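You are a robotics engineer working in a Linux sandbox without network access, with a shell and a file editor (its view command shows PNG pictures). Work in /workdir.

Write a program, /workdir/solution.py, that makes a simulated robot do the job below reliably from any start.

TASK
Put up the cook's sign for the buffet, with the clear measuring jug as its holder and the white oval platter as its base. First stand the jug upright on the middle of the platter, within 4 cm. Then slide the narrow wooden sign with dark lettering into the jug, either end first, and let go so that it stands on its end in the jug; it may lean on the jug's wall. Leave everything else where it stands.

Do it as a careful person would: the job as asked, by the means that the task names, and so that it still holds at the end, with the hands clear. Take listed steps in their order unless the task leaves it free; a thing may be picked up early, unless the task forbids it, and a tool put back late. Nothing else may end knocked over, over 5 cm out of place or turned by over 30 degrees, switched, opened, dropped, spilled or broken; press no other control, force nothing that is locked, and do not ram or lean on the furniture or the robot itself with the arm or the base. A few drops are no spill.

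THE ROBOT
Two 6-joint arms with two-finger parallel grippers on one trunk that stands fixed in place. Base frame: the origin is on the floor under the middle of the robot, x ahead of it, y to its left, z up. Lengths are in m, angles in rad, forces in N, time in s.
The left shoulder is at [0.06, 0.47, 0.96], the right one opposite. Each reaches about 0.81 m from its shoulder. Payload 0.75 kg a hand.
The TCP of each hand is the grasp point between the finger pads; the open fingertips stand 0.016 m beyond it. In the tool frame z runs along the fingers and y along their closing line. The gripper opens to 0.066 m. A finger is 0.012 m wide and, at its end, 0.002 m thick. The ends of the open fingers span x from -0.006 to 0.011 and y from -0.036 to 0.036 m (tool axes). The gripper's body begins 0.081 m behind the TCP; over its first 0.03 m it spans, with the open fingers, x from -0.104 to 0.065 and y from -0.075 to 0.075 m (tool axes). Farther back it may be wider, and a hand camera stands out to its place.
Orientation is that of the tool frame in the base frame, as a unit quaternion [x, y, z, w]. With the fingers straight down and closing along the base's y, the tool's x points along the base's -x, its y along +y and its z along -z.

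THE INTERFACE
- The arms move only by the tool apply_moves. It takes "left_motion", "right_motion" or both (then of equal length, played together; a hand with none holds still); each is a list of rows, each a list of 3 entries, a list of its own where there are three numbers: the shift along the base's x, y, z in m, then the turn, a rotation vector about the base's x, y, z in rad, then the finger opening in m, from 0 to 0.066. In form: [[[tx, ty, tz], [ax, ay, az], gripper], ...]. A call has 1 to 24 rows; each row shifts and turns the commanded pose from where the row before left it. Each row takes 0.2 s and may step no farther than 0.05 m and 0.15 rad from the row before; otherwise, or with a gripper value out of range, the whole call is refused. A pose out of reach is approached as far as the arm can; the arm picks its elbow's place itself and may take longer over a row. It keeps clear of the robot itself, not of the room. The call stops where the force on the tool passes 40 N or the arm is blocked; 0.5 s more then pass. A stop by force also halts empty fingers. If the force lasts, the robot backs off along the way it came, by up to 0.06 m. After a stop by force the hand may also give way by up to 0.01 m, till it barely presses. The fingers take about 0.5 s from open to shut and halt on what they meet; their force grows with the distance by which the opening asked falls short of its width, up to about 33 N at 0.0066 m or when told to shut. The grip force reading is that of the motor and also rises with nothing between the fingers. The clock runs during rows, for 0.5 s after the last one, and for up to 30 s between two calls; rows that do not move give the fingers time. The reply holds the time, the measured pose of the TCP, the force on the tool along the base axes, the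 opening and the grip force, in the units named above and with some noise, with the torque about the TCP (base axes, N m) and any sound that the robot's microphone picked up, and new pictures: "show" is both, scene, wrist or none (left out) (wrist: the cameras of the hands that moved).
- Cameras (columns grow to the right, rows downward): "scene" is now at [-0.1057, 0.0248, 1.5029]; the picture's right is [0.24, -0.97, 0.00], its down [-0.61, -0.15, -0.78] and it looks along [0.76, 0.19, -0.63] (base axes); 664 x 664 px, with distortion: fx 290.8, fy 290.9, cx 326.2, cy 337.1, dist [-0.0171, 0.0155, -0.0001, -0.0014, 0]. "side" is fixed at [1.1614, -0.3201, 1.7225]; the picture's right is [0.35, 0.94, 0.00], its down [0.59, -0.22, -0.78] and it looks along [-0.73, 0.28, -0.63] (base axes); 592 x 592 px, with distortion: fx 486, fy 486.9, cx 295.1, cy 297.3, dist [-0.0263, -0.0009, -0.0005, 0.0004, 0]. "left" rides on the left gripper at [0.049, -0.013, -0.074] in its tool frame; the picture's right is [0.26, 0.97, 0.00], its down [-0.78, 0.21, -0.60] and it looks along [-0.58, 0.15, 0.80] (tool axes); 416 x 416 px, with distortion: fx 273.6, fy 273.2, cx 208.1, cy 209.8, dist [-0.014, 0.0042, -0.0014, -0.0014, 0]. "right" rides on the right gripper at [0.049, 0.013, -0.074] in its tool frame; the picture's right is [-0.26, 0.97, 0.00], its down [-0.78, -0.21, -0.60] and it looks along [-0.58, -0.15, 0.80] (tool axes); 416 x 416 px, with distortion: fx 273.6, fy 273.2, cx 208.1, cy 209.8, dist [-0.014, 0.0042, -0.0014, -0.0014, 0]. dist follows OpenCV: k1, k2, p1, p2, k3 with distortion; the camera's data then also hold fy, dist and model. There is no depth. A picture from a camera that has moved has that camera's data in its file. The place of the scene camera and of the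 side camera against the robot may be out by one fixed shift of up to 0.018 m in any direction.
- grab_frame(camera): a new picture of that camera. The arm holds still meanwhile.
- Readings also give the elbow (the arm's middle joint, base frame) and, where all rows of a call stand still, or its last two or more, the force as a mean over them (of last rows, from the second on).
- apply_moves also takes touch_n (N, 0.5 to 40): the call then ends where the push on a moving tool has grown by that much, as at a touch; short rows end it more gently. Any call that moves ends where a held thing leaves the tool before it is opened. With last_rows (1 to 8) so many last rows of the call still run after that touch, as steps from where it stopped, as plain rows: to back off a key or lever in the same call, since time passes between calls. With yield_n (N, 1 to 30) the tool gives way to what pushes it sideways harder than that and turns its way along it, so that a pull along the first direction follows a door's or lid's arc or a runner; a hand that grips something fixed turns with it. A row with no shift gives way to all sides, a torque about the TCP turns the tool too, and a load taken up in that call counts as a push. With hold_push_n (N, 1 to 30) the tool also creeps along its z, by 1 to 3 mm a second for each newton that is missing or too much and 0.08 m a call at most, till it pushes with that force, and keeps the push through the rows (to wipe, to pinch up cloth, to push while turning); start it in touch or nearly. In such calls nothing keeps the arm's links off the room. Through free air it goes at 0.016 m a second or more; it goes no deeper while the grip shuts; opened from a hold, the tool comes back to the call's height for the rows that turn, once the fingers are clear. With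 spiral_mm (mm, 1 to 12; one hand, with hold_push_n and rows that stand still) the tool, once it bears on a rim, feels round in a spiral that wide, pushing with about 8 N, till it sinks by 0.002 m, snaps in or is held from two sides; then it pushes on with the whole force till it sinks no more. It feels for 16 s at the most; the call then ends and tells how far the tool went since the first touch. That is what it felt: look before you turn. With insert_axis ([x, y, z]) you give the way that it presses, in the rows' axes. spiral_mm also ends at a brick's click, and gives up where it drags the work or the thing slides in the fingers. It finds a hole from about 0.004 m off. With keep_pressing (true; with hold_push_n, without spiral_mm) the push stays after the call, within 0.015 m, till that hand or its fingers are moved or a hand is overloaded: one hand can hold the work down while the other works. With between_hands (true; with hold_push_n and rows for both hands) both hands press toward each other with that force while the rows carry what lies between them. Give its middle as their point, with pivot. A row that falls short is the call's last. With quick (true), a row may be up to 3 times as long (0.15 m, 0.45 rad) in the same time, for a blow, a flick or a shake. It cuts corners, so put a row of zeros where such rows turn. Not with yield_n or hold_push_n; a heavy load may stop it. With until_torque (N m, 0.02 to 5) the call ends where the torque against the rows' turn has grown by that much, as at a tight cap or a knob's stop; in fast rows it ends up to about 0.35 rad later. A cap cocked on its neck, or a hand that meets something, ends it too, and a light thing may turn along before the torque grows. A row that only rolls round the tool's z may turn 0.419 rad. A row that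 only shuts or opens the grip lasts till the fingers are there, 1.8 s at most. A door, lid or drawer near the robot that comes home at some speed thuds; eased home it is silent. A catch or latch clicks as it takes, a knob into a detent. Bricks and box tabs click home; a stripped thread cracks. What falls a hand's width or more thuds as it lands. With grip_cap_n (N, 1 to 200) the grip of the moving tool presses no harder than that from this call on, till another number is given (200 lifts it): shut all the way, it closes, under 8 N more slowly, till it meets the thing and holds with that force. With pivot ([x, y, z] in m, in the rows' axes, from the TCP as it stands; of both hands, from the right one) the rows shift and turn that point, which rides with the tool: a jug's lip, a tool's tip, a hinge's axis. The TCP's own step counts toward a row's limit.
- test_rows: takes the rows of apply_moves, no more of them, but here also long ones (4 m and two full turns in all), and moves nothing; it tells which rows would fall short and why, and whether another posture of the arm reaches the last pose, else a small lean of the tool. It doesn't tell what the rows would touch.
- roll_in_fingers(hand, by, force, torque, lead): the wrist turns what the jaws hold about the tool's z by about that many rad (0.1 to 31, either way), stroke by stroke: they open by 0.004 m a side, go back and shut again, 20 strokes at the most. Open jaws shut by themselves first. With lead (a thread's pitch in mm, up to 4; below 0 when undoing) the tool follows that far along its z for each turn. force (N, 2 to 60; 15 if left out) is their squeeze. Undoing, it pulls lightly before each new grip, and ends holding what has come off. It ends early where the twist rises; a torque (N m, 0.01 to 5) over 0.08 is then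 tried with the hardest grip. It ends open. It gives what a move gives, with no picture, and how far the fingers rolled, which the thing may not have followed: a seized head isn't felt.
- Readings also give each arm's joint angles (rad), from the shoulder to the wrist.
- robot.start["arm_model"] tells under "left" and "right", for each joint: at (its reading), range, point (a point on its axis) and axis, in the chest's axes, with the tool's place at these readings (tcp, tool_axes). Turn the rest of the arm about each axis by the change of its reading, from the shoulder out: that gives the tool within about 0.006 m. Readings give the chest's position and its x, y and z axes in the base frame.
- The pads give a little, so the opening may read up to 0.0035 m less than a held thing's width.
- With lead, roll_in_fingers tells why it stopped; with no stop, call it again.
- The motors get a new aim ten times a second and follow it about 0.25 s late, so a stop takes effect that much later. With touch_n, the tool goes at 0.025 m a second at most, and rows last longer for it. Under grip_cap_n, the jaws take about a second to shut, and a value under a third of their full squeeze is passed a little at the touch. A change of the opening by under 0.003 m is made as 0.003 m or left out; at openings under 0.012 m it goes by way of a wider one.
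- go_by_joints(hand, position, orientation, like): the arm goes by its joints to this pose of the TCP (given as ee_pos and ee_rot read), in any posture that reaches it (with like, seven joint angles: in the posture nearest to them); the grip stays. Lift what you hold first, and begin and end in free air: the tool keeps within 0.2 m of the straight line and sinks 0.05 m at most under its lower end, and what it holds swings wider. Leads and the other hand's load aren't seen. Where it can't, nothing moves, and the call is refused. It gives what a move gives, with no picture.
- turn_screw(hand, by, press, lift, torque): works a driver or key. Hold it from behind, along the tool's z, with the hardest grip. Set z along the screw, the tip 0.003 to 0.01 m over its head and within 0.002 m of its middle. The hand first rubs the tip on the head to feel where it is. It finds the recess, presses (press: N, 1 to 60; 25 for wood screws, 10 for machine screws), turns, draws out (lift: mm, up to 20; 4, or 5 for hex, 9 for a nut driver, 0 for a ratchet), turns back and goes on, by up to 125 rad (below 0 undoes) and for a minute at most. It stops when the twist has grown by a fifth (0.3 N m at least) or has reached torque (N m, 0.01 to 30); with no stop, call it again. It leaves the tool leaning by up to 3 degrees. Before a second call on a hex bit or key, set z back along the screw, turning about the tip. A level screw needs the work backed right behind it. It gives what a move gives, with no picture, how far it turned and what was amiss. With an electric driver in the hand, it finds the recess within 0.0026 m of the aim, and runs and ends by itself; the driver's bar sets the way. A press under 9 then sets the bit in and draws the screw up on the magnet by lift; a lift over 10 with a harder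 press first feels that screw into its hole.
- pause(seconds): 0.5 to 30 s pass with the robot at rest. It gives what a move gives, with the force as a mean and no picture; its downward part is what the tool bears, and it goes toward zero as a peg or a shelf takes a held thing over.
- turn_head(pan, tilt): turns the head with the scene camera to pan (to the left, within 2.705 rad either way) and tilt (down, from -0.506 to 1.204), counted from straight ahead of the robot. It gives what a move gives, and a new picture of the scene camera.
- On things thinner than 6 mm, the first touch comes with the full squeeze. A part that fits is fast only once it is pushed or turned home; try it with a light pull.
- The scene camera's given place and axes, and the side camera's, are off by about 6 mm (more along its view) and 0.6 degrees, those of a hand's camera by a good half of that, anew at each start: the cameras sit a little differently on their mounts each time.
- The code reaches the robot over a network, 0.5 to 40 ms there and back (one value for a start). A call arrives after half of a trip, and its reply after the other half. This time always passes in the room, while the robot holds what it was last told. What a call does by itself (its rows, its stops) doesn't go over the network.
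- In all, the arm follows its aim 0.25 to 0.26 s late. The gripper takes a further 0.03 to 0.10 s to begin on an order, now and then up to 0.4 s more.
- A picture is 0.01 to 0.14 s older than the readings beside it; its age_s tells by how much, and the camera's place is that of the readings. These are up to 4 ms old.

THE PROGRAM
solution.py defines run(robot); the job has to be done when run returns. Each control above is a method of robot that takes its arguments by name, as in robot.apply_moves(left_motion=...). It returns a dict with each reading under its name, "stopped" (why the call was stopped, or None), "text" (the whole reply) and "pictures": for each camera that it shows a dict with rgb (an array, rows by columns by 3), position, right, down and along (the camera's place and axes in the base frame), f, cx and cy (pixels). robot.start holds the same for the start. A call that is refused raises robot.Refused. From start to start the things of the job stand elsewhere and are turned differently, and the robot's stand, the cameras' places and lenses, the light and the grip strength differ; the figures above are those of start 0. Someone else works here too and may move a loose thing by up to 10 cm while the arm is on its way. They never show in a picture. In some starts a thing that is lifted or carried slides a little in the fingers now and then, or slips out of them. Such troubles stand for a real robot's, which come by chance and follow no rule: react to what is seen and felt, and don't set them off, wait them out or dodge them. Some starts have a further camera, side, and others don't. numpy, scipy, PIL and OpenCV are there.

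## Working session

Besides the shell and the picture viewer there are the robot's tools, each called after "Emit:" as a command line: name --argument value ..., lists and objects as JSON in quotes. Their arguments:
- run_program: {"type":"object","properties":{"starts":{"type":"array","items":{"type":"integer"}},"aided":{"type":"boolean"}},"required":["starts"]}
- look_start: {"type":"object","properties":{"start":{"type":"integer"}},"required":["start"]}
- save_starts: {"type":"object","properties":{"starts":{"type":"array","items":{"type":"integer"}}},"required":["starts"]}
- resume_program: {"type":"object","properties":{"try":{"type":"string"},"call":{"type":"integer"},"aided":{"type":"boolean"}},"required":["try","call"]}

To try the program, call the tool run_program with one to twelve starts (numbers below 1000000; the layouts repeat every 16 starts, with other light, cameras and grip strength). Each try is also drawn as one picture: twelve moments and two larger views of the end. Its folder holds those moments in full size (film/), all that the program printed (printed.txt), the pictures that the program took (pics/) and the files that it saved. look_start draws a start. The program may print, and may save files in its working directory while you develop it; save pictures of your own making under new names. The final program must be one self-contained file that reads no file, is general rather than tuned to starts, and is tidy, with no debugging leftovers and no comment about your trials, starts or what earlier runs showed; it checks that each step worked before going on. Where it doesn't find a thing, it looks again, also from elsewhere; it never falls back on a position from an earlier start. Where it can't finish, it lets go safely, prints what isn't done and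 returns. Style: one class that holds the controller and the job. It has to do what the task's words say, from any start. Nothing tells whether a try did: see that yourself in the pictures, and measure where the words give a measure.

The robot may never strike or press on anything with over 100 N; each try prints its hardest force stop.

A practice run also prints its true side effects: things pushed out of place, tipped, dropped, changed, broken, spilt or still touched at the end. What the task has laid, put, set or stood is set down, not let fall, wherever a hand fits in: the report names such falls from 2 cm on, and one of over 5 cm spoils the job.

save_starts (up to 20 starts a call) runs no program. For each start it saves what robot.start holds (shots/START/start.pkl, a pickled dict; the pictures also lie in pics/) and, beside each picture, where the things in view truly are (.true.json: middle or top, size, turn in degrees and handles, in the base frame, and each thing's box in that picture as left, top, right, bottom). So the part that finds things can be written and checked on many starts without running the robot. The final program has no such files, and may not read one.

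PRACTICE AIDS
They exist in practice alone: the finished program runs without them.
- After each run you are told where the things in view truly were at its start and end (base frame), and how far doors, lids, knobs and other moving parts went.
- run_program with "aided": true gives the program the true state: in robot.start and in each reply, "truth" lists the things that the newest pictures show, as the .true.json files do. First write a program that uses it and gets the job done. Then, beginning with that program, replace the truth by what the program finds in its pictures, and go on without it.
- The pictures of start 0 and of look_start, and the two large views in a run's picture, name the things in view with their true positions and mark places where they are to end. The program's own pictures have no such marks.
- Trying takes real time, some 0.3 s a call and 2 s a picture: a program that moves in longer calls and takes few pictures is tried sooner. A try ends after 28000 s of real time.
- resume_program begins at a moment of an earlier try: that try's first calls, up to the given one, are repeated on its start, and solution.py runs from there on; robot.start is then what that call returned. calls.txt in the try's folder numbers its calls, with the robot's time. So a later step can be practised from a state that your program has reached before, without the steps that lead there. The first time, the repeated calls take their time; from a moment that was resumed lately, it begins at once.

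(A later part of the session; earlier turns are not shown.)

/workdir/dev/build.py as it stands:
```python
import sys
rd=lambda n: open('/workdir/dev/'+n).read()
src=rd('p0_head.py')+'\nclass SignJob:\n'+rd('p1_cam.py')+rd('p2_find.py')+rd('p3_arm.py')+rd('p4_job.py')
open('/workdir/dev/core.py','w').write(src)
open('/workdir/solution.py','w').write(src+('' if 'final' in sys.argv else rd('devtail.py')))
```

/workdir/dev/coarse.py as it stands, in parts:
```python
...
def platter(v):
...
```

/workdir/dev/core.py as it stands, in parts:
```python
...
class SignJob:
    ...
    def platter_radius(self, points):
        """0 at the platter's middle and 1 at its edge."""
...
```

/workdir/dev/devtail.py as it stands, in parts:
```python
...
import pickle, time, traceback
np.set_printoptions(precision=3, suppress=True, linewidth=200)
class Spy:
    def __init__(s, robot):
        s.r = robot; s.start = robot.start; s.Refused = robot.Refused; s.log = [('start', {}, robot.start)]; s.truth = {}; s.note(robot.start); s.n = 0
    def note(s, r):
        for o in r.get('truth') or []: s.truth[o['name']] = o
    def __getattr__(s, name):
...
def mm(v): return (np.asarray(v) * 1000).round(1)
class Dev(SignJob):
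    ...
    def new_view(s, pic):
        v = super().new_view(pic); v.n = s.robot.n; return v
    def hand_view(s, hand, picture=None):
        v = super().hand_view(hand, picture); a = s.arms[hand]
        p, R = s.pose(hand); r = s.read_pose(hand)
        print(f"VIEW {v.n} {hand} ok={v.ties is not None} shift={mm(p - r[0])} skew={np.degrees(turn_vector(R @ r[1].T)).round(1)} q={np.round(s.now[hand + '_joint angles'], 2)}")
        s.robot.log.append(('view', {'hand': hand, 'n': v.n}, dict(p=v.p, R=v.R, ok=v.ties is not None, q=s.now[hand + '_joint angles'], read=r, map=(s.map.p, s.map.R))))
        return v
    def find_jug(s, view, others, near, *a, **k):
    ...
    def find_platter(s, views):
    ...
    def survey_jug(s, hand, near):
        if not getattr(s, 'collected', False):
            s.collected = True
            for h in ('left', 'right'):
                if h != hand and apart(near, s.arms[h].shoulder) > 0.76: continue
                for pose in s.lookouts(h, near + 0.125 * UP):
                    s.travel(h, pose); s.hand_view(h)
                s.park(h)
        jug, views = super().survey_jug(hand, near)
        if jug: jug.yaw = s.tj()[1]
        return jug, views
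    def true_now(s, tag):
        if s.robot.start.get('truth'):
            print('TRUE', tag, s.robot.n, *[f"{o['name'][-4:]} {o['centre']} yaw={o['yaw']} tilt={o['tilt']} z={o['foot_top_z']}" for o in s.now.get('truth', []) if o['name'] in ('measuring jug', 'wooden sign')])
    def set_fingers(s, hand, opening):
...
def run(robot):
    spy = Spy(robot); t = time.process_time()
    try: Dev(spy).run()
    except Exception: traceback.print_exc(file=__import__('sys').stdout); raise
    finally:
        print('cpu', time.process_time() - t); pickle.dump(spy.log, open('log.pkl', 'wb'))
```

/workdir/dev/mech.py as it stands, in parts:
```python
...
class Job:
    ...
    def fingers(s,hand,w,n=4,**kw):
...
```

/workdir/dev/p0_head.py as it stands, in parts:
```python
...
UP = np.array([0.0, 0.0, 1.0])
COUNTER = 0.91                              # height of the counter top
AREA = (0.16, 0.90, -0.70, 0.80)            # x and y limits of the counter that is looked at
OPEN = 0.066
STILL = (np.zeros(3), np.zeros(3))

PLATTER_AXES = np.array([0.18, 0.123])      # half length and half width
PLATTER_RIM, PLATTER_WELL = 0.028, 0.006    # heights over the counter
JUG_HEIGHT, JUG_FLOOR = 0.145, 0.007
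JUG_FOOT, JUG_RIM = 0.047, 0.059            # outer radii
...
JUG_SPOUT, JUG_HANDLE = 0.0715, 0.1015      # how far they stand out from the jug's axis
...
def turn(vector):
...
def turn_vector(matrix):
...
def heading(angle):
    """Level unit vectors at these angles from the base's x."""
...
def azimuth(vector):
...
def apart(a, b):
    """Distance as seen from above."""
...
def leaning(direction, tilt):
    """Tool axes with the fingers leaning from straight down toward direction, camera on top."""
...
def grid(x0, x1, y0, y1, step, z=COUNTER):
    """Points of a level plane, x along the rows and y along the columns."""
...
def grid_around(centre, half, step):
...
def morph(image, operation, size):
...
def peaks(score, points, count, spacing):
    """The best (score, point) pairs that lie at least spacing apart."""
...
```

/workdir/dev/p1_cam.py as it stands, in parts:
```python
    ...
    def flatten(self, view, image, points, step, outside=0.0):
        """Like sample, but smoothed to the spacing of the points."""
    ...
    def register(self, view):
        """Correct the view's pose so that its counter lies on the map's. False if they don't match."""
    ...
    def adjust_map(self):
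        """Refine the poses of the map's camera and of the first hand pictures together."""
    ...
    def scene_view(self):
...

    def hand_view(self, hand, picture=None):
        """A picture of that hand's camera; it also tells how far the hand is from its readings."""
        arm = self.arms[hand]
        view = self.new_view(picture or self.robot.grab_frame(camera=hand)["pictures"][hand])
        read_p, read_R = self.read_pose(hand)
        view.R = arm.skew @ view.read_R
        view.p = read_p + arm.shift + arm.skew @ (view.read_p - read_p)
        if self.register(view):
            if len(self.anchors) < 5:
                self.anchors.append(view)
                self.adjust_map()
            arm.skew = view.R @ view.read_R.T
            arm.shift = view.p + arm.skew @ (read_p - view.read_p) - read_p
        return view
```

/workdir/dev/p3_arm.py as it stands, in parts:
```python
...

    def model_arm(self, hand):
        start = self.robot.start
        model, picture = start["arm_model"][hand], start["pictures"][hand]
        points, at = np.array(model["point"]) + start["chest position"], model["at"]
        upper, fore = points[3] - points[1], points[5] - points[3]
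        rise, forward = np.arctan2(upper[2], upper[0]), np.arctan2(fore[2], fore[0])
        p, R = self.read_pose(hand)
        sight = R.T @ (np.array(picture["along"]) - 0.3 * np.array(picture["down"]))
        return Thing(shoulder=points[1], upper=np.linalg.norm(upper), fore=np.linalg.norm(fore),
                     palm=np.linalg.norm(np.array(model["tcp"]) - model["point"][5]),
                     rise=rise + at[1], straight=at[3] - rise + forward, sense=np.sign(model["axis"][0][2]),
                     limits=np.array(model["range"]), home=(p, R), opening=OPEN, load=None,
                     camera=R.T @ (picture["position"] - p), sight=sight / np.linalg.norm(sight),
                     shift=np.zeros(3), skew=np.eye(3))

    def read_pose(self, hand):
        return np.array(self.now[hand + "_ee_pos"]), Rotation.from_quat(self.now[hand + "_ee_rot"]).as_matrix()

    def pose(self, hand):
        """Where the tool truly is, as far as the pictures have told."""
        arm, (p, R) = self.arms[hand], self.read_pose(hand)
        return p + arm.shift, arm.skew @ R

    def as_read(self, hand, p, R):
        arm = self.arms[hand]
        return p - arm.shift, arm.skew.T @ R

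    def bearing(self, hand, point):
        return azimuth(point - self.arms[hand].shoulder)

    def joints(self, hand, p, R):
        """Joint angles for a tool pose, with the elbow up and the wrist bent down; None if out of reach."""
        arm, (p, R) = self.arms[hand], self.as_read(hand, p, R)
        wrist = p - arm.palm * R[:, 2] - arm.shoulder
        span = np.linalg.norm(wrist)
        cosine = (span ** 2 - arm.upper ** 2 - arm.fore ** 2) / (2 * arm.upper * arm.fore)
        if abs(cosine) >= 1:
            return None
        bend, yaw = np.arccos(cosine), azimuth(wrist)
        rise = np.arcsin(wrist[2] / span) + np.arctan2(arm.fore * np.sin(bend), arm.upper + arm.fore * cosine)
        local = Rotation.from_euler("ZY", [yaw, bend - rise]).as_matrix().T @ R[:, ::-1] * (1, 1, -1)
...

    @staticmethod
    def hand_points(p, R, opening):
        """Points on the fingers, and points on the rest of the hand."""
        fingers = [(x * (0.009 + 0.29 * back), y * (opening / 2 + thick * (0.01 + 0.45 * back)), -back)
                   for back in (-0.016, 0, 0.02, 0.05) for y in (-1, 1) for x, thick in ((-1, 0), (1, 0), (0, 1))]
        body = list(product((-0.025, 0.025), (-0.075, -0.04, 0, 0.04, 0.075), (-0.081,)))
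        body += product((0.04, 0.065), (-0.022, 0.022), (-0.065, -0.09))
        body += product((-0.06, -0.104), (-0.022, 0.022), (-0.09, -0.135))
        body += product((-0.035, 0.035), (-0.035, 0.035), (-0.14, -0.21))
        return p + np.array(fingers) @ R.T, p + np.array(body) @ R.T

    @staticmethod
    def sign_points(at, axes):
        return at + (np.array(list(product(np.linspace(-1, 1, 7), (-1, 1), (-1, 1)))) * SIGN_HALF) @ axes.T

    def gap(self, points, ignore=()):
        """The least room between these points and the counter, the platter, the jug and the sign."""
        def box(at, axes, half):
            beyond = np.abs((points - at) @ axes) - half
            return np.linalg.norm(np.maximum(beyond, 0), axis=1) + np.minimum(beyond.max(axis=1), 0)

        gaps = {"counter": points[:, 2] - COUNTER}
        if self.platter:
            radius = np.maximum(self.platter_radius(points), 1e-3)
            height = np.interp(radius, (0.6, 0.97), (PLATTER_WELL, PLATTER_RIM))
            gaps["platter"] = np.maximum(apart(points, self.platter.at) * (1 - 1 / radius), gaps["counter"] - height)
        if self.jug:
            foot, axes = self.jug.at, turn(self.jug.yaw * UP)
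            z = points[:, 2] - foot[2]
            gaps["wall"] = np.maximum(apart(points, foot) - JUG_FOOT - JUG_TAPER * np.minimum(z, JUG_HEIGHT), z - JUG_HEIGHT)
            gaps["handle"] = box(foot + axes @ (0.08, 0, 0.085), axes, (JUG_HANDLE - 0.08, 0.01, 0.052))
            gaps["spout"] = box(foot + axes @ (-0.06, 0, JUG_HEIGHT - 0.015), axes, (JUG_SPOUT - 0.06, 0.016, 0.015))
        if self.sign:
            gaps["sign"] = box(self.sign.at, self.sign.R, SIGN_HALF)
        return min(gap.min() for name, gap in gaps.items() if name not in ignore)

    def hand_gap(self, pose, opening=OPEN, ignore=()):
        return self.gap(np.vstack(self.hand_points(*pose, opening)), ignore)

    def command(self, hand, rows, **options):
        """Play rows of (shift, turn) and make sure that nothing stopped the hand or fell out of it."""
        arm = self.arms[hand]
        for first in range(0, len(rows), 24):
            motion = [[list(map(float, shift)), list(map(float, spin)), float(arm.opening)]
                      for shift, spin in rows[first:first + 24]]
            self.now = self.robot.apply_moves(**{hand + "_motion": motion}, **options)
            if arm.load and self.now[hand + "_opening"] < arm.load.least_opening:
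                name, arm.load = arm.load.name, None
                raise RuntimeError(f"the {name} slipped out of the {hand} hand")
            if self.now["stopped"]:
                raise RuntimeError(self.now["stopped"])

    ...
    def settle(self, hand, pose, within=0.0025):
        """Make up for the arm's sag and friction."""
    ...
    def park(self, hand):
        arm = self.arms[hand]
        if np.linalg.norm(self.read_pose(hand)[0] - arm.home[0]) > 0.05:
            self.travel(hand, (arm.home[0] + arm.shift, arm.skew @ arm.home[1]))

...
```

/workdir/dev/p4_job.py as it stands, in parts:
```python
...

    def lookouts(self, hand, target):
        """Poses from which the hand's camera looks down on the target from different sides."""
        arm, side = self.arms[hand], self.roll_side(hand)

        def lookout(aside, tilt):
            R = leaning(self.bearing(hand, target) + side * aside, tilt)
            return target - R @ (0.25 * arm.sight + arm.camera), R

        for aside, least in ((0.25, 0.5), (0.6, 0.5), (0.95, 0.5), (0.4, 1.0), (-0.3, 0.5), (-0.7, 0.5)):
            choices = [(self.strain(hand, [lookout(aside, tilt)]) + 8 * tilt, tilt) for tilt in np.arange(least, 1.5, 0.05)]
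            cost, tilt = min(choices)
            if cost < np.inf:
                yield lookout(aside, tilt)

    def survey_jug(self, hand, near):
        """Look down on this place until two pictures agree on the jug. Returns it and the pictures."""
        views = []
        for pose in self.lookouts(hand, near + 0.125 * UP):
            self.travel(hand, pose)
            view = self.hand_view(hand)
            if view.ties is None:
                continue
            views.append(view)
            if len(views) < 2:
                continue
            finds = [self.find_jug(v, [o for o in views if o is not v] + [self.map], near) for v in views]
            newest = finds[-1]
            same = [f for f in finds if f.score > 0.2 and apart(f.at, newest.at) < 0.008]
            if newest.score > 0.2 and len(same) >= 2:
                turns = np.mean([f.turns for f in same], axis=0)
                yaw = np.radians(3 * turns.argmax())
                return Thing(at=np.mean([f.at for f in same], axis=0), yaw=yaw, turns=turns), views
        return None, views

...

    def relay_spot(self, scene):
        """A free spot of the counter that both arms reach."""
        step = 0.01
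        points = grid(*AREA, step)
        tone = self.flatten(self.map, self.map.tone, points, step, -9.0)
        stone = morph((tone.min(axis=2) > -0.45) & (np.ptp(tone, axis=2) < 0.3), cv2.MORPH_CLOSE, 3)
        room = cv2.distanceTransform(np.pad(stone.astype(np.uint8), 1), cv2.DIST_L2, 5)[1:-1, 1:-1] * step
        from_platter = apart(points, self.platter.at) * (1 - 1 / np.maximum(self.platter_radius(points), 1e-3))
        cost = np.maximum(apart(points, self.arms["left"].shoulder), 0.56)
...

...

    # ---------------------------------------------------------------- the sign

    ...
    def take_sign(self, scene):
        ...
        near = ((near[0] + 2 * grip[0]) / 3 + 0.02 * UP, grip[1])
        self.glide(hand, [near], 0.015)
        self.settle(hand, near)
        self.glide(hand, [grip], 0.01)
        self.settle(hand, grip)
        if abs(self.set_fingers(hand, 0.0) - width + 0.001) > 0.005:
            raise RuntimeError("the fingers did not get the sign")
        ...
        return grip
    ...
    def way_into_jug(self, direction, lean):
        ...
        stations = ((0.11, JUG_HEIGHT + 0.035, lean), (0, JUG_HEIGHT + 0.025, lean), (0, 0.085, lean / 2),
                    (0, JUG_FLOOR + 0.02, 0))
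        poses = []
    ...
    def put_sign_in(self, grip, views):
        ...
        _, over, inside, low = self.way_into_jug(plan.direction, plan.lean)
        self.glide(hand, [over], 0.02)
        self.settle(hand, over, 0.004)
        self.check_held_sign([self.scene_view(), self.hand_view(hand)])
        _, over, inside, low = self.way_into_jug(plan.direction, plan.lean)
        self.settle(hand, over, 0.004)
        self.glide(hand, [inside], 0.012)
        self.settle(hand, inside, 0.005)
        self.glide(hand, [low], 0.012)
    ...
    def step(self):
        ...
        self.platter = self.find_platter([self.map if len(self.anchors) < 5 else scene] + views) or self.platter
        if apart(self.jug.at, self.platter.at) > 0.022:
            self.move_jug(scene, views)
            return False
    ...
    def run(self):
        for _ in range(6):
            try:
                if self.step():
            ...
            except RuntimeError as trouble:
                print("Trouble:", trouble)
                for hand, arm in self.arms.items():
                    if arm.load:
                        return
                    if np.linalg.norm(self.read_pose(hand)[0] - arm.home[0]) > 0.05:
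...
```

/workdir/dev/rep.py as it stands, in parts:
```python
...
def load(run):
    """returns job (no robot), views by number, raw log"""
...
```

```bash
cd /workdir/dev; mkdir -p old; cp p*.py devtail.py old/
python3 - <<'E'
s=open('p0_head.py').read()
s=s.replace('''STILL = (np.zeros(3), np.zeros(3))
''','''STILL = (np.zeros(3), np.zeros(3))
LAG_RISING = np.array([0.003, -0.002, 0.002, 0.004, 0.003, 0.004])      # how far each joint trails its command
LAG_FALLING = np.array([-0.003, -0.074, -0.014, -0.004, -0.006, -0.004])    # the shoulder's is per metre of reach
''')
open('p0_head.py','w').write(s)

s=open('p1_cam.py').read()
i=s.index('    def hand_view(')
s=s[:i]+'''    def hand_view(self, hand, picture=None):
        """A picture of that hand's camera. Those of an empty hand also calibrate its arm."""
        arm = self.arms[hand]
        view = self.new_view(picture or self.robot.grab_frame(camera=hand)["pictures"][hand])
        view.angles = self.angles(hand)
        view.p, view.R = self.camera_at(hand, view.angles)
        if arm.load is None and self.register(view):
            arm.views.append(view)
            if len(self.anchors) < 5:
                self.anchors.append(view)
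                self.adjust_map()
            self.calibrate(hand)
        return view

    def camera_at(self, hand, q):
        arm, (p, R) = self.arms[hand], self.tool_at(hand, q)
        return p + R @ (arm.camera[0] + arm.mount[:3]), R @ turn(arm.mount[3:]) @ arm.camera[1]

    def calibrate(self, hand):
        """Find the offsets of the arm's joints, shoulder and camera that explain where its pictures were taken."""
        arm = self.arms[hand]
        leeway = np.repeat([0.02, 0.05, 0.006, 0.003, 0.006], 3)

        def misfit(values):
            arm.offsets, arm.shift, arm.mount = np.split(values * leeway, [6, 9])
            parts = [values]
            for view in arm.views[-16:]:
                p, R = self.camera_at(hand, view.angles)
                parts += [(p - view.p) / 0.0015, turn_vector(R @ view.R.T) / 0.004]
            return np.concatenate(parts)

        start = np.concatenate([arm.offsets, arm.shift, arm.mount]) / leeway
        misfit(least_squares(misfit, start + 1e-3, loss="soft_l1", f_scale=2, max_nfev=15).x)

'''
open('p1_cam.py','w').write(s)

s=open('p3_arm.py').read()
a=s.index('    def model_arm('); b=s.index('    @staticmethod\n    def hand_points')
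s=s[:a]+'''    def model_arm(self, hand):
        start = self.robot.start
        model, picture = start["arm_model"][hand], start["pictures"][hand]
        points, at = np.array(model["point"]) + start["chest position"], model["at"]
        upper, fore = points[3] - points[1], points[5] - points[3]
        rise, forward = np.arctan2(upper[2], upper[0]), np.arctan2(fore[2], fore[0])
        p, R = self.read_pose(hand)
        axes = Rotation.from_matrix(np.column_stack([picture["right"], picture["down"], picture["along"]])).as_matrix()
        return Thing(shoulder=points[1], upper=np.linalg.norm(upper), fore=np.linalg.norm(fore),
                     palm=np.linalg.norm(np.array(model["tcp"]) - model["point"][5]),
                     rise=rise + at[1], straight=at[3] - rise + forward, sense=np.sign(model["axis"][0][2]),
                     limits=np.delete(model["range"], 2, axis=0), camera=(R.T @ (picture["position"] - p), R.T @ axes),
                     offsets=np.zeros(6), shift=np.zeros(3), mount=np.zeros(6), views=[],
                     home=np.delete(at, 2), aim=np.delete(at, 2), opening=OPEN, load=None)

    @staticmethod
    def inverse(arm, p, R):
        """The six joint angles for a tool pose, with the elbow up and the wrist bent down."""
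        wrist = p - arm.palm * R[:, 2] - arm.shoulder
        span = np.linalg.norm(wrist)
        cosine = np.clip((span ** 2 - arm.upper ** 2 - arm.fore ** 2) / (2 * arm.upper * arm.fore), -1, 1)
        bend, yaw = np.arccos(cosine), azimuth(wrist)
        rise = np.arcsin(wrist[2] / span) + np.arctan2(arm.fore * np.sin(bend), arm.upper + arm.fore * cosine)
        local = Rotation.from_euler("ZY", [yaw, bend - rise]).as_matrix().T @ R[:, ::-1] * (1, 1, -1)
        twist, roll = np.arctan2(local[1, 0], -local[2, 0]), np.arctan2(local[0, 1], local[0, 2])
        return np.array([arm.sense * yaw, arm.rise - rise, arm.straight + bend,
                         arm.sense * twist, np.arccos(np.clip(local[0, 0], -1, 1)), arm.sense * roll])

    @staticmethod
    def forward(arm, q):
        upper = Rotation.from_euler("ZY", [arm.sense * q[0], q[1] - arm.rise]).as_matrix()
        fore = upper @ turn([0, q[2] - arm.straight, 0])
        tool = fore @ Rotation.from_euler("XYX", q[3:] * (arm.sense, 1, arm.sense)).as_matrix()
        p = arm.shoulder + arm.upper * upper[:, 0] + arm.fore * fore[:, 0] + arm.palm * tool[:, 0]
        return p, (tool * (1, 1, -1))[:, ::-1]

    def read_pose(self, hand):
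        return np.array(self.now[hand + "_ee_pos"]), Rotation.from_quat(self.now[hand + "_ee_rot"]).as_matrix()

    def angles(self, hand):
        return self.inverse(self.arms[hand], *self.read_pose(hand))

    def joints(self, hand, p, R):
        """What the joints read when the tool truly is at this pose."""
        arm = self.arms[hand]
        return self.inverse(arm, p - arm.shift, R) - arm.offsets

    def tool_at(self, hand, q):
        """Where the tool truly is when the joints read q."""
        arm = self.arms[hand]
        p, R = self.forward(arm, q + arm.offsets)
        return p + arm.shift, R

    def pose(self, hand):
        return self.tool_at(hand, self.angles(hand))

    def bearing(self, hand, point):
        return azimuth(point - self.arms[hand].shoulder)

    def strain(self, hand, poses):
        """How awkward the worst of these successive poses is; infinite if the arm can't go through them."""
        arm, worst, before = self.arms[hand], 0.0, None
        for pose in poses:
            q = self.joints(hand, *pose)
            room = np.minimum(q - arm.limits[:, 0], arm.limits[:, 1] - q).min()
            bend = q[2] + min(arm.offsets[2], 0) - arm.straight
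            if room < 0.12 or bend < 0.4 or q[4] < 0.25 or (before is not None and np.abs(q - before).max() > 1.8):
                return np.inf
            worst = max(worst, 3 * max(0, 0.75 - bend) + 2 * max(0, 0.55 - q[4]) + 3 * max(0, 0.4 - room))
            before = q
        return worst

'''+s[b:]
a=s.index('    def command(')
s=s[:a]+'''    def check(self, hand, reply):
        """Take in the reply to a move, and make sure that nothing stopped the hand or fell out of it."""
        arm, self.now = self.arms[hand], reply
        if reply["stopped"]:
            arm.aim = self.angles(hand)
        if arm.load and reply[hand + "_opening"] < arm.load.least_opening:
            name, arm.load = arm.load.name, None
            raise RuntimeError(f"the {name} slipped out of the {hand} hand")
        if reply["stopped"]:
            raise RuntimeError(reply["stopped"])

    def command(self, hand, rows, **options):
        for first in range(0, len(rows), 24):
            motion = [[shift.tolist(), spin.tolist(), float(self.arms[hand].opening)] for shift, spin in rows[first:first + 24]]
            self.check(hand, self.robot.apply_moves(**{hand + "_motion": motion}, **options))

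    def aim_at(self, hand, before, q):
        """The pose to command so that the joints, for all their friction, go from before to q."""
        arm, step = self.arms[hand], q - before
        wanted, lag = np.where(step > 0, LAG_RISING, LAG_FALLING), arm.aim - before
        wanted[1] *= apart(self.forward(arm, q)[0], arm.shoulder)
        arm.aim = q + lag + np.clip(wanted - lag, np.minimum(6 * step, 0), np.maximum(6 * step, 0))
        return self.forward(arm, arm.aim)

    def glide(self, hand, poses, pace=0.02):
        """Go through the poses on straight lines, pace metres a row."""
        arm, q, (p, R), rows = self.arms[hand], self.angles(hand), self.pose(hand), []
        path = []
        for next_p, next_R in poses:
            spin = turn_vector(next_R @ R.T)
            count = int(max(np.linalg.norm(next_p - p) / pace, np.linalg.norm(spin) / 0.09)) + 1
            path += [(p + share * (next_p - p), turn(share * spin) @ R) for share in np.linspace(0, 1, count + 1)[1:]]
            p, R = next_p, next_R
        aimed = self.forward(arm, arm.aim)
        for pose in path:
            before, q, last = q, self.joints(hand, *pose), aimed
            aimed = self.aim_at(hand, before, q)
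            shift, spin = aimed[0] - last[0], turn_vector(aimed[1] @ last[1].T)
            count = int(max(np.linalg.norm(shift) / 0.045, np.linalg.norm(spin) / 0.14)) + 1
            rows += [(shift / count, spin / count)] * count
        self.command(hand, rows)
        if np.linalg.norm(self.pose(hand)[0] - p) > 0.03:
            arm.aim = self.angles(hand)
            raise RuntimeError(f"the {hand} arm fell short")

    def reach(self, hand, poses, pace, within=0.003):
        """Glide through the poses, and make up for what is still missing at the last one."""
        for _ in range(4):
            self.glide(hand, poses, pace)
            poses, (p, R) = poses[-1:], self.pose(hand)
            if np.linalg.norm(poses[0][0] - p) < within and np.linalg.norm(turn_vector(poses[0][1] @ R.T)) < 0.025:
                return

    def set_fingers(self, hand, opening):
        self.arms[hand].opening = opening
        self.command(hand, [STILL] * 4)
        return self.now[hand + "_opening"]

    def set_down(self, hand):
        """Lower the hand until what it holds bears on something."""
        arm = self.arms[hand]
        for _ in range(2):
            before, height = self.angles(hand), self.pose(hand)[0][2]
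            self.command(hand, [STILL] * 10, hold_push_n=3, insert_axis=[0, 0, -1])
            arm.aim = arm.aim + self.angles(hand) - before
            if height - self.pose(hand)[0][2] < 0.022:
                return

    def sweep(self, hand, first, last):
        """Poses on the way from one set of joint angles to another."""
        count = int(np.abs(last - first).max() / 0.08) + 2
        return [self.tool_at(hand, q) for q in np.linspace(first, last, count)[1:]]

    def travel(self, hand, last):
        """Take the empty hand to these joint angles, over the things if they are in the way."""
        first, lift = self.angles(hand), np.array([0, -0.35, 0, 0, 0, 0])
        routes = ([first, last], [first, last + lift, last], [first, first + lift, last],
                  [first, first + lift, last + lift, last])
        wanted = min([0.04] + [self.hand_gap(self.tool_at(hand, q)) - 0.002 for q in (first, last)])

        def room(route):
            return min([wanted] + [self.hand_gap(pose) for leg in zip(route, route[1:]) for pose in self.sweep(hand, *leg)])

        route = max(routes, key=room)
        for a, b in zip(route, route[1:]):
            for q in np.linspace(a, b, int(np.abs(b - a).max() / 1.6) + 2)[1:]:
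                p, R = self.aim_at(hand, self.angles(hand), q)
                self.check(hand, self.robot.go_by_joints(
                    hand=hand, position=p.tolist(), orientation=Rotation.from_matrix(R).as_quat().tolist(),
                    like=np.insert(q, 2, 0).tolist()))

    def parked(self, hand):
        return np.abs(self.angles(hand) - self.arms[hand].home).max() < 0.15

    def park(self, hand):
        if not self.parked(hand):
            self.travel(hand, self.arms[hand].home)

    def roll_side(self, hand):
        """To which side of its arm a hand with the camera on top can point without rolling all the way round."""
        roll = self.angles(hand)[5]
        return self.arms[hand].sense * (np.sign(roll) if abs(roll) > 0.3 else -1)

'''
open('p3_arm.py','w').write(s)

s=open('p4_job.py').read()
a=s.index('    def lookouts('); b=s.index('    def survey_jug(')
s=s[:a]+'''    def lookouts(self, hand, target):
        """Poses from which the hand's camera sees the target from above, clear of the fingers."""
        (offset, axes), side = self.arms[hand].camera, self.roll_side(hand)

        def lookout(aside, tilt):
            R = leaning(self.bearing(hand, target) + side * aside, tilt)
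            return target - R @ (axes @ (0, -0.072, 0.24) + offset), R

        for aside, least in ((0.25, 0.5), (0.6, 0.5), (0.95, 0.5), (0.4, 1.0), (-0.3, 0.5), (-0.7, 0.5)):
            cost, tilt = min((self.strain(hand, [lookout(aside, tilt)]) + 6 * tilt, tilt) for tilt in np.arange(least, 1.5, 0.05))
            if cost < np.inf:
                yield lookout(aside, tilt)

'''+s[b:]
s=s.replace('''            self.travel(hand, pose)
            view = self.hand_view(hand)''','''            self.travel(hand, self.joints(hand, *pose))
            view = self.hand_view(hand)''')
a=s.index('    @staticmethod\n    def pinch('); b=s.index('    def relay_spot(')
s=s[:a]+'''    @staticmethod
    def pinch(foot, direction, side, tilt):
        """The pose that pinches the jug's wall on that side, with the fingers leaning along the rim."""
        out, ahead = heading(direction + side * np.pi / 2), heading(direction)
        p = foot + (JUG_RIM - 0.004) * out + (0.004 + 0.011 * tilt) * ahead + (JUG_HEIGHT - 0.044 + 0.037 * tilt) * UP
        return p, leaning(direction, tilt)

    def way_to_rim(self, foot, direction, side, tilt):
        """Poses to look from, to pause at with the fingertips just over the rim, and to pinch in."""
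        (p, R), ahead = self.pinch(foot, direction, side, tilt), heading(direction)
        above = p + (0.075 - 0.042 * tilt) * UP - 0.024 * ahead
        return [(above + 0.03 * UP - 0.04 * ahead, R), (above, R), (p, R)]

    def plan_landing(self, hand, goal, side, tilt):
        """(strain, direction) of the best way to hold the jug when it is set down at goal."""
        def strain(direction):
            p, R = self.pinch(goal, direction, side, tilt)
            return self.strain(hand, [(p + 0.02 * UP, R)] + self.way_to_rim(goal, direction, side, tilt)[1:])

        directions = self.bearing(hand, goal) + side * np.array([0.4, 0.55, 0.25, 0.7, 0.85])
        return min(((strain(direction), direction) for direction in directions), key=lambda choice: choice[0])

    def plan_jug_move(self, hand, goal):
        """The steepest easy grip on the rim, clear of handle and spout, that takes the jug to goal; or None."""
        jug, plans = self.jug, []
        for side, tilt in product((1, -1), np.radians([20, 25, 30, 35, 40, 45, 50, 56, 62])):
            landing = self.plan_landing(hand, goal, side, tilt)[0]
            for aside in np.arange(0.2, 1.35, 0.1):
                direction = self.bearing(hand, jug.at) + side * aside
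                askew = np.arcsin(abs(np.sin(direction - jug.yaw)))
                if askew > 0.75 or landing == np.inf:
                    continue
                way = self.way_to_rim(jug.at, direction, side, tilt)
                cost = max(landing, self.strain(hand, way + [(way[-1][0] + 0.02 * UP, way[-1][1])]))
                cost += 4 * tilt ** 2 + 6 * max(0, askew - 0.3) ** 2 + 0.05 * (side != self.roll_side(hand))
                if cost < np.inf and self.hand_gap(way[-1], ignore=["wall"]) > 0.005:
                    plans.append(Thing(cost=cost, hand=hand, goal=goal, direction=direction, side=side, tilt=tilt))
        return min(plans, key=lambda plan: plan.cost, default=None)

'''+s[b:]
a=s.index('    def relay_spot('); b=s.index('    # ---------------------------------------------------------------- the sign')
s=s[:a]+'''    def relay_spot(self, hand):
        """A free spot of the counter where this hand can put the jug and the left hand can easily get it."""
        step = 0.01
        points = grid(*AREA, step)
        tone = self.flatten(self.map, self.map.tone, points, step, -9.0)
        stone = morph((tone.min(axis=2) > -0.45) & (np.ptp(tone, axis=2) < 0.3), cv2.MORPH_CLOSE, 3)
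        room = cv2.distanceTransform(np.pad(stone.astype(np.uint8), 1), cv2.DIST_L2, 5)[1:-1, 1:-1] * step
        from_platter = apart(points, self.platter.at) * (1 - 1 / np.maximum(self.platter_radius(points), 1e-3))
        cost = np.maximum(apart(points, self.arms["left"].shoulder), 0.57) + 0.1 * apart(points, self.jug.at)
        cost += 1.5 * np.maximum(0, apart(points, self.arms[hand].shoulder) - 0.6)
        cost += 10 * np.maximum(0, 0.08 - room) + 10 * np.maximum(0, 0.07 - from_platter)
        if self.sign:
            from_sign = apart(points[:, :, None], self.sign_points(self.sign.at, self.sign.R)).min(axis=2)
            cost += 5 * np.maximum(0, 0.085 - from_sign) + 0.5 * np.maximum(0, JUG_HANDLE + 0.015 - from_sign)
        return peaks(-cost, points, 1, 0)[0][1]

    def jug_goal(self):
        """The middle of the platter, or a little short of it where the arm is at full stretch."""
        at = self.platter.at
        short = np.clip(apart(at, self.arms["left"].shoulder) - 0.63, 0, 0.015)
        return at - short * heading(self.bearing("left", at))

    def choose_jug_move(self):
        """Straight to the platter if a firm grip does it, else first to where the left hand gets such a grip."""
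        direct = self.plan_jug_move("left", self.jug_goal())
        if direct and direct.cost < 2.0:
            return direct
        relays = []
        for hand in self.arms:
            spot, shoulder = self.relay_spot(hand), self.arms["left"].shoulder
            if apart(spot, shoulder) < apart(self.jug.at, shoulder) - 0.025:
                relays.append(self.plan_jug_move(hand, spot))
        plan = min(filter(None, relays), key=lambda relay: relay.cost, default=direct)
        if plan is None:
            raise RuntimeError("neither hand can move the jug")
        return plan

    def take_jug(self, plan, views):
        hand, grip = plan.hand, (plan.direction, plan.side, plan.tilt)
        self.travel(hand, self.joints(hand, *self.way_to_rim(self.jug.at, *grip)[0]))
        for stage in (0, 1):
            if stage:
                self.reach(hand, [self.way_to_rim(self.jug.at, *grip)[stage]], 0.015, 0.004)
            seen = self.find_jug(self.hand_view(hand), views + [self.map], self.jug.at)
            if seen.score < 0.12 or apart(seen.at, self.jug.at) > 0.01:
                self.expected = [seen.at, self.jug.at]
                raise RuntimeError("the jug is no longer where it was")
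        self.reach(hand, [self.pinch(self.jug.at, *grip)], 0.012)
        if not 0.0015 < self.set_fingers(hand, 0.0) < 0.025:
            raise RuntimeError("the fingers did not get the jug's rim")
        self.arms[hand].load = Thing(name="jug", least_opening=0.001)

    def jug_height(self, spot, clearance):
        """The lowest height at which the jug's foot passes over this spot with that clearance."""
        around = grid_around(spot, 0.12, 0.01).reshape(-1, 3)
        radius = self.platter_radius(around)
        around[:, 2] = COUNTER + np.interp(radius, (0.6, 0.97, 1.0, 1.01), (PLATTER_WELL, PLATTER_RIM, PLATTER_RIM, 0))
        if self.sign:
            around = np.vstack([around, self.sign_points(self.sign.at, self.sign.R)])
        return (around[:, 2] - np.maximum(0, apart(around, spot) - JUG_FOOT - 0.02)).max() + clearance

    def carry_jug(self, plan, foot, direction, goal):
        """Take the held jug from over foot to over goal, no higher than it has to be."""
        strain, last = self.plan_landing(plan.hand, goal, plan.side, plan.tilt)
        if strain == np.inf:
            raise RuntimeError("the jug's place is out of reach")
        clearance = np.interp(plan.tilt, np.radians([35, 50]), (0.018, 0.008))
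        poses = []
        for share in np.linspace(0, 1, int(apart(foot, goal) / 0.018) + 2):
            spot = foot + share * (goal - foot)
            spot[2] = self.jug_height(spot, clearance)
            poses.append(self.pinch(spot, direction + share * (last - direction), plan.side, plan.tilt))
        self.glide(plan.hand, poses[:1], 0.008)
        self.glide(plan.hand, poses[1:], 0.025)
        return last

    def move_jug(self, views):
        plan = self.choose_jug_move()
        hand, goal, direction = plan.hand, plan.goal, plan.direction
        self.park("left" if hand == "right" else "right")
        self.take_jug(plan, views)
        foot = self.jug.at
        self.expected = [foot, goal]
        for _ in range(3):
            direction, foot = self.carry_jug(plan, foot, direction, goal), goal
            if self.platter_radius(plan.goal) > 1:
                break
            self.platter = self.find_platter([self.scene_view(), self.hand_view(hand)]) or self.platter
            if apart(foot, self.jug_goal()) < 0.015:
                break
            goal = self.jug_goal()
        self.jug = Thing(at=foot, yaw=self.jug.yaw + direction - plan.direction)
        self.expected = [foot]
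        way = self.way_to_rim(foot, direction, plan.side, plan.tilt)
        self.reach(hand, [(way[-1][0] + 0.01 * UP, way[-1][1])], 0.008, 0.005)
        self.set_down(hand)
        self.arms[hand].load = None
        self.set_fingers(hand, 0.045)
        self.glide(hand, way[1::-1], 0.015)
        self.set_fingers(hand, OPEN)

'''+s[b:]
s=s.replace('''                self.travel(hand, pose)
            else:
                self.glide(hand, [pose], 0.02)
                self.settle(hand, pose, 0.004)''','''                self.travel(hand, self.joints(hand, *pose))
            else:
                self.reach(hand, [pose], 0.02, 0.005)''')
s=s.replace('''        self.glide(hand, [near], 0.015)
        self.settle(hand, near)
        self.glide(hand, [grip], 0.01)
        self.settle(hand, grip)
''','''        self.reach(hand, [near], 0.015)
        self.reach(hand, [grip], 0.01)
''')
s=s.replace('''        self.glide(hand, [over], 0.02)
        self.settle(hand, over, 0.004)
''','''        self.reach(hand, [over], 0.02, 0.005)
''')
s=s.replace('''        self.settle(hand, over, 0.004)
        self.glide(hand, [inside], 0.012)
        self.settle(hand, inside, 0.005)
        self.glide(hand, [low], 0.012)
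        self.settle(hand, low, 0.005)
''','''        self.reach(hand, [over, inside, low], 0.012, 0.005)
''')
s=s.replace('(0, JUG_FLOOR + 0.02, 0))','(0, JUG_FLOOR + 0.01, 0))')
s=s.replace('''        if apart(self.jug.at, self.platter.at) > 0.022:
            self.move_jug(scene, views)''','''        if apart(self.jug.at, self.platter.at) > 0.027:
            self.move_jug(views)''')
s=s.replace('if np.linalg.norm(self.read_pose(hand)[0] - arm.home[0]) > 0.05:','if not self.parked(hand):')
s=s.replace('''        for _ in range(6):
            try:''','''        for _ in range(7):
            try:''')
s=s.replace('''                print("Trouble:", trouble)
''','''                print("Trouble:", trouble)
                if "not found" in str(trouble):
                    return
''')
open('p4_job.py','w').write(s)

s=open('devtail.py').read()
s=s.replace('s.travel(h, pose); s.hand_view(h)','s.travel(h, s.joints(h, *pose)); s.hand_view(h)')
s=s.replace('''        v = super().hand_view(hand, picture); a = s.arms[hand]
''','''        pr = s.camera_at(hand, s.angles(hand)); v = super().hand_view(hand, picture); a = s.arms[hand]
''')
s=s.replace('''q={np.round(s.now[hand + '_joint angles'], 2)}")''','''surprise={mm(v.p - pr[0])} {np.degrees(np.linalg.norm(turn_vector(v.R @ pr[1].T))):.1f}")''')
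s=s.replace('''    def true_now(s, tag):''','''    def glide(s, hand, poses, *a, **k):
        super().glide(hand, poses, *a, **k); p, R = s.pose(hand); print(f"  . miss {mm(p - poses[-1][0])} {np.degrees(np.linalg.norm(turn_vector(R @ poses[-1][1].T))):.1f}")
    def carry_jug(s, *a):
        r = super().carry_jug(*a); s.true_now('carried'); return r
    def choose_jug_move(s):
        p = super().choose_jug_move(); print('CHOSE', p.hand, p.goal, f"{np.degrees(p.tilt):.0f}"); return p
    def true_now(s, tag):''')
s=s.replace('''            print('TRUE', tag, s.robot.n, *[f"{o['name'][-4:]} {o['centre']} yaw={o['yaw']} tilt={o['tilt']} z={o['foot_top_z']}" for o in s.now.get('truth', []) if o['name'] in ('measuring jug', 'wooden sign')])''',
'''            print('TRUE', tag, s.robot.n, s.now['left_opening'], s.now['right_opening'], *[f"{o['name'][-4:]} {o['centre']} yaw={o['yaw']} tilt={o['tilt']} z={o['foot_top_z'][0]}" for o in s.now.get('truth', []) if o['name'] in ('measuring jug', 'wooden sign')])''')
# full log to a file, only a short tail on stdout
s=s.replace("np.set_printoptions(precision=3, suppress=True, linewidth=200)","""np.set_printoptions(precision=3, suppress=True, linewidth=200)
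import builtins
LINES = []
def print(*a, file=None):
    t = ' '.join(map(str, a)); LINES.append(t)
    if not t.startswith(('  .', 'VIEW', 'JUG', 'TRUE', 'PLA', 'SIGN', 'HELD', '     in', 'NOTE')): builtins.print(t[:160])""")
s=s.replace("pickle.dump(spy.log, open('log.pkl', 'wb'))","pickle.dump(spy.log, open('log.pkl', 'wb')); open('full.txt', 'w').write('\\n'.join(LINES) + '\\n')")
open('devtail.py','w').write(s)
E
python3 build.py; python3 -c "
import sys; sys.path.insert(0,'/workdir'); import solution, pickle, numpy as np
class R: pass
r=R(); r.start=pickle.load(open('/workdir/shots/9/start.pkl','rb')); j=solution.SignJob(r)
for h in j.arms: print(j.angles(h), j.arms[h].home, j.arms[h].offsets, j.arms[h].shift, j.pose(h)[0], j.roll_side(h))
"
```

```text
[-0.002 -0.335  1.585 -0.     1.899 -0.004] [-0.002 -0.336  1.586  0.     1.9   -0.004] [-0.027  0.001  0.001  0.114  0.016  0.051] [-0.     0.006  0.001] [0.297 0.462 1.159] 1.0
[ 0.001 -0.337  1.585  0.002  1.9   -0.002] [-0.    -0.337  1.585  0.002  1.9   -0.003] [-0.007  0.006 -0.001 -0.026 -0.01   0.072] [0.002 0.001 0.001] [ 0.306 -0.475  1.158] -1.0
```

Emit:
run_program --starts '[2,4,7,10]' --aided true

```text
start 2: the program ran to its end; ended at 210 s after 145 calls; force stops 0; side effects: none; picture: runs/009_start2/film.png
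truly, at the start (base frame, m): measuring jug middle [0.535, -0.098, 0.982], turned -111.0 degrees; serving platter middle [0.52, 0.22, 0.924], turned -90.0 degrees; wooden sign middle [0.294, 0.249, 0.932], turned -118.0 degrees; dial middle [0.57, -0.51, 0.958], turned to 0.0 degrees (shut 0.0, open 355.0); kitchen timer middle [0.57, -0.51, 0.927], turned -105.0 degrees; sauce bowl middle [0.59, -0.3, 0.933], turned -90.0 degrees; sauce spoon middle [0.61, -0.4, 0.919], turned 3.0 degrees; green tomato slice middle [0.6, 0.659, 0.92], turned 98.0 degrees; pan unit drawer middle [0.506, 0.37, 0.786], slid to 0.0 (shut 0.0, open 0.495)
truly, at the end (base frame, m): measuring jug middle [0.535, 0.2, 0.989], turned -63.0 degrees; serving platter middle [0.52, 0.22, 0.924], turned -90.0 degrees; wooden sign middle [0.53, 0.214, 1.005], turned 124.0 degrees; dial middle [0.57, -0.51, 0.958], turned to 0.0 degrees (shut 0.0, open 355.0); kitchen timer middle [0.57, -0.51, 0.927], turned -105.0 degrees; sauce bowl middle [0.59, -0.3, 0.933], turned -90.0 degrees; green tomato slice middle [0.6, 0.659, 0.92], turned 98.0 degrees; sauce spoon middle [0.61, -0.4, 0.919], turned 3.0 degrees; pan unit drawer middle [0.506, 0.37, 0.786], slid to 0.0 (shut 0.0, open 0.495)
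truly, parts that move: dial turns from 0 (shut) to 355 (open) degrees: 0 at the start, 0 to 0 on the way, 0 at the end; pan unit drawer slides from 0 (shut) to 495 (open) mm: 0 at the start, 0 to 0 on the way, 0 at the end; tongs lock ring slides from 0 (shut) to 13 (open) mm: -0 at the start, -0 to -0 on the way, -0 at the end; top linen unit drawer slides from 0 (shut) to 495 (open) mm: 0 at the start, 0 to 0 on the way, 0 at the end; heat dial turns from 0 (shut) to 220 (open) degrees: 40 at the start, 40 to 40 on the way, 40 at the end; ketchup bottle flip lid turns from 0 (shut) to 150 (open) degrees: -0 at the start, -0 to -0 on the way, -0 at the end
CHOSE right [0.4  0.02 0.91] 30
Trouble: the jug is no longer where it was
CHOSE right [0.4  0.02 0.91] 50
Trouble: the jug is no longer where it was
CHOSE right [0.4  0.02 0.91] 50
CHOSE left [0.528 0.224 0.916] 20
cpu 36.239792452

start 4: the program ran to its end; ended at 262 s after 184 calls; force stops 0; side effects: none; picture: runs/009_start4/film.png
truly, at the start (base frame, m): measuring jug middle [0.55, -0.008, 0.982], turned 66.0 degrees; serving platter middle [0.551, 0.352, 0.924], turned 100.0 degrees; wooden sign middle [0.359, 0.186, 0.932], turned 89.0 degrees; dial middle [0.62, -0.46, 0.958], turned to 0.0 degrees (shut 0.0, open 355.0); kitchen timer middle [0.62, -0.46, 0.927], turned -105.0 degrees
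truly, at the end (base frame, m): measuring jug middle [0.555, 0.352, 0.989], turned 126.0 degrees; serving platter middle [0.551, 0.352, 0.924], turned 99.0 degrees; wooden sign middle [0.559, 0.342, 1.005], turned 133.0 degrees; dial middle [0.62, -0.46, 0.958], turned to 0.0 degrees (shut 0.0, open 355.0); kitchen timer middle [0.62, -0.46, 0.927], turned -105.0 degrees
truly, parts that move: dial turns from 0 (shut) to 355 (open) degrees: 0 at the start, 0 to 0 on the way, 0 at the end; pan unit drawer slides from 0 (shut) to 495 (open) mm: 0 at the start, 0 to 0 on the way, 0 at the end; tongs lock ring slides from 0 (shut) to 13 (open) mm: -0 at the start, -0 to -0 on the way, -0 at the end; top linen unit drawer slides from 0 (shut) to 495 (open) mm: 0 at the start, 0 to 0 on the way, 0 at the end; heat dial turns from 0 (shut) to 220 (open) degrees: 40 at the start, 40 to 40 on the way, 40 at the end; ketchup bottle flip lid turns from 0 (shut) to 150 (open) degrees: -0 at the start, -0 to -0 on the way, -0 at the end
CHOSE right [ 0.37 -0.01  0.91] 40
CHOSE left [0.56  0.36  0.916] 20
Trouble: the jug is no longer where it was
CHOSE left [0.56  0.36  0.916] 20
Trouble: the jug is no longer where it was
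CHOSE left [0.556 0.364 0.916] 20
Trouble: the jug is no longer where it was
CHOSE left [0.556 0.364 0.916] 20
Trouble: the jug is no longer where it was
CHOSE left [0.556 0.364 0.916] 20
cpu 45.32838109

start 7: the program ran to its end; ended at 209 s after 153 calls; force stops 0; side effects: none; picture: runs/009_start7/film.png
truly, at the start (base frame, m): measuring jug middle [0.574, 0.002, 0.982], turned 42.0 degrees; serving platter middle [0.604, 0.323, 0.924], turned 81.0 degrees; wooden sign middle [0.381, 0.374, 0.932], turned 81.0 degrees; dial middle [0.67, -0.41, 0.958], turned to 0.0 degrees (shut 0.0, open 355.0); kitchen timer middle [0.67, -0.41, 0.927], turned -105.0 degrees
truly, at the end (base frame, m): measuring jug middle [0.413, 0.055, 0.982], turned 78.0 degrees; serving platter middle [0.604, 0.323, 0.924], turned 81.0 degrees; wooden sign middle [0.381, 0.374, 0.932], turned 81.0 degrees; dial middle [0.67, -0.41, 0.958], turned to 0.0 degrees (shut 0.0, open 355.0); kitchen timer middle [0.67, -0.41, 0.927], turned -105.0 degrees
truly, parts that move: dial turns from 0 (shut) to 355 (open) degrees: 0 at the start, 0 to 0 on the way, 0 at the end; pan unit drawer slides from 0 (shut) to 495 (open) mm: 0 at the start, 0 to 0 on the way, 0 at the end; tongs lock ring slides from 0 (shut) to 13 (open) mm: -0 at the start, -0 to -0 on the way, -0 at the end; top linen unit drawer slides from 0 (shut) to 495 (open) mm: 0 at the start, 0 to 0 on the way, 0 at the end; heat dial turns from 0 (shut) to 220 (open) degrees: 40 at the start, 40 to 40 on the way, 40 at the end; ketchup bottle flip lid turns from 0 (shut) to 150 (open) degrees: -0 at the start, -0 to -0 on the way, -0 at the end
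CHOSE right [0.41 0.02 0.91] 50
Trouble: the jug is no longer where it was
CHOSE right [0.41 0.02 0.91] 50
CHOSE left [0.608 0.324 0.916] 20
Trouble: the jug is no longer where it was
CHOSE left [0.604 0.324 0.916] 20
Trouble: the jug is no longer where it was
CHOSE left [0.604 0.324 0.916] 20
Trouble: the jug is no longer where it was
CHOSE left [0.604 0.324 0.916] 20
Trouble: the jug is no longer where it was
CHOSE left [0.604 0.324 0.916] 20
Trouble: the jug is no longer where it was
cpu 40.142750921

start 10: the program ran to its end; ended at 206 s after 140 calls; force stops 0; side effects: none; picture: runs/009_start10/film.png
truly, at the start (base frame, m): measuring jug middle [0.422, -0.227, 0.982], turned -121.0 degrees; serving platter middle [0.639, 0.208, 0.924], turned -91.0 degrees; wooden sign middle [0.475, 0.119, 0.932], turned 84.0 degrees; dial middle [0.67, -0.51, 0.958], turned to 0.0 degrees (shut 0.0, open 355.0); kitchen timer middle [0.67, -0.51, 0.927], turned -105.0 degrees
truly, at the end (base frame, m): measuring jug middle [0.393, -0.028, 0.982], turned -87.0 degrees; serving platter middle [0.639, 0.208, 0.924], turned -91.0 degrees; wooden sign middle [0.475, 0.119, 0.932], turned 84.0 degrees; dial middle [0.67, -0.51, 0.958], turned to 0.0 degrees (shut 0.0, open 355.0); kitchen timer middle [0.67, -0.51, 0.927], turned -105.0 degrees
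truly, parts that move: dial turns from 0 (shut) to 355 (open) degrees: 0 at the start, 0 to 0 on the way, 0 at the end; top linen unit drawer slides from 0 (shut) to 495 (open) mm: 0 at the start, 0 to 0 on the way, 0 at the end; pan unit drawer slides from 0 (shut) to 495 (open) mm: 0 at the start, 0 to 0 on the way, 0 at the end
CHOSE right [ 0.39 -0.02  0.91] 20
CHOSE left [0.633 0.209 0.916] 35
Trouble: the jug is no longer where it was
CHOSE left [0.635 0.212 0.916] 35
Trouble: the jug is no longer where it was
CHOSE left [0.633 0.209 0.916] 35
Trouble: the jug is no longer where it was
CHOSE left [0.633 0.207 0.916] 35
Trouble: the jug is no longer where it was
CHOSE left [0.633 0.209 0.916] 35
Trouble: the jug is no longer where it was
CHOSE left [0.635 0.212 0.916] 35
Trouble: the jug is no longer where it was
cpu 39.817693635
```

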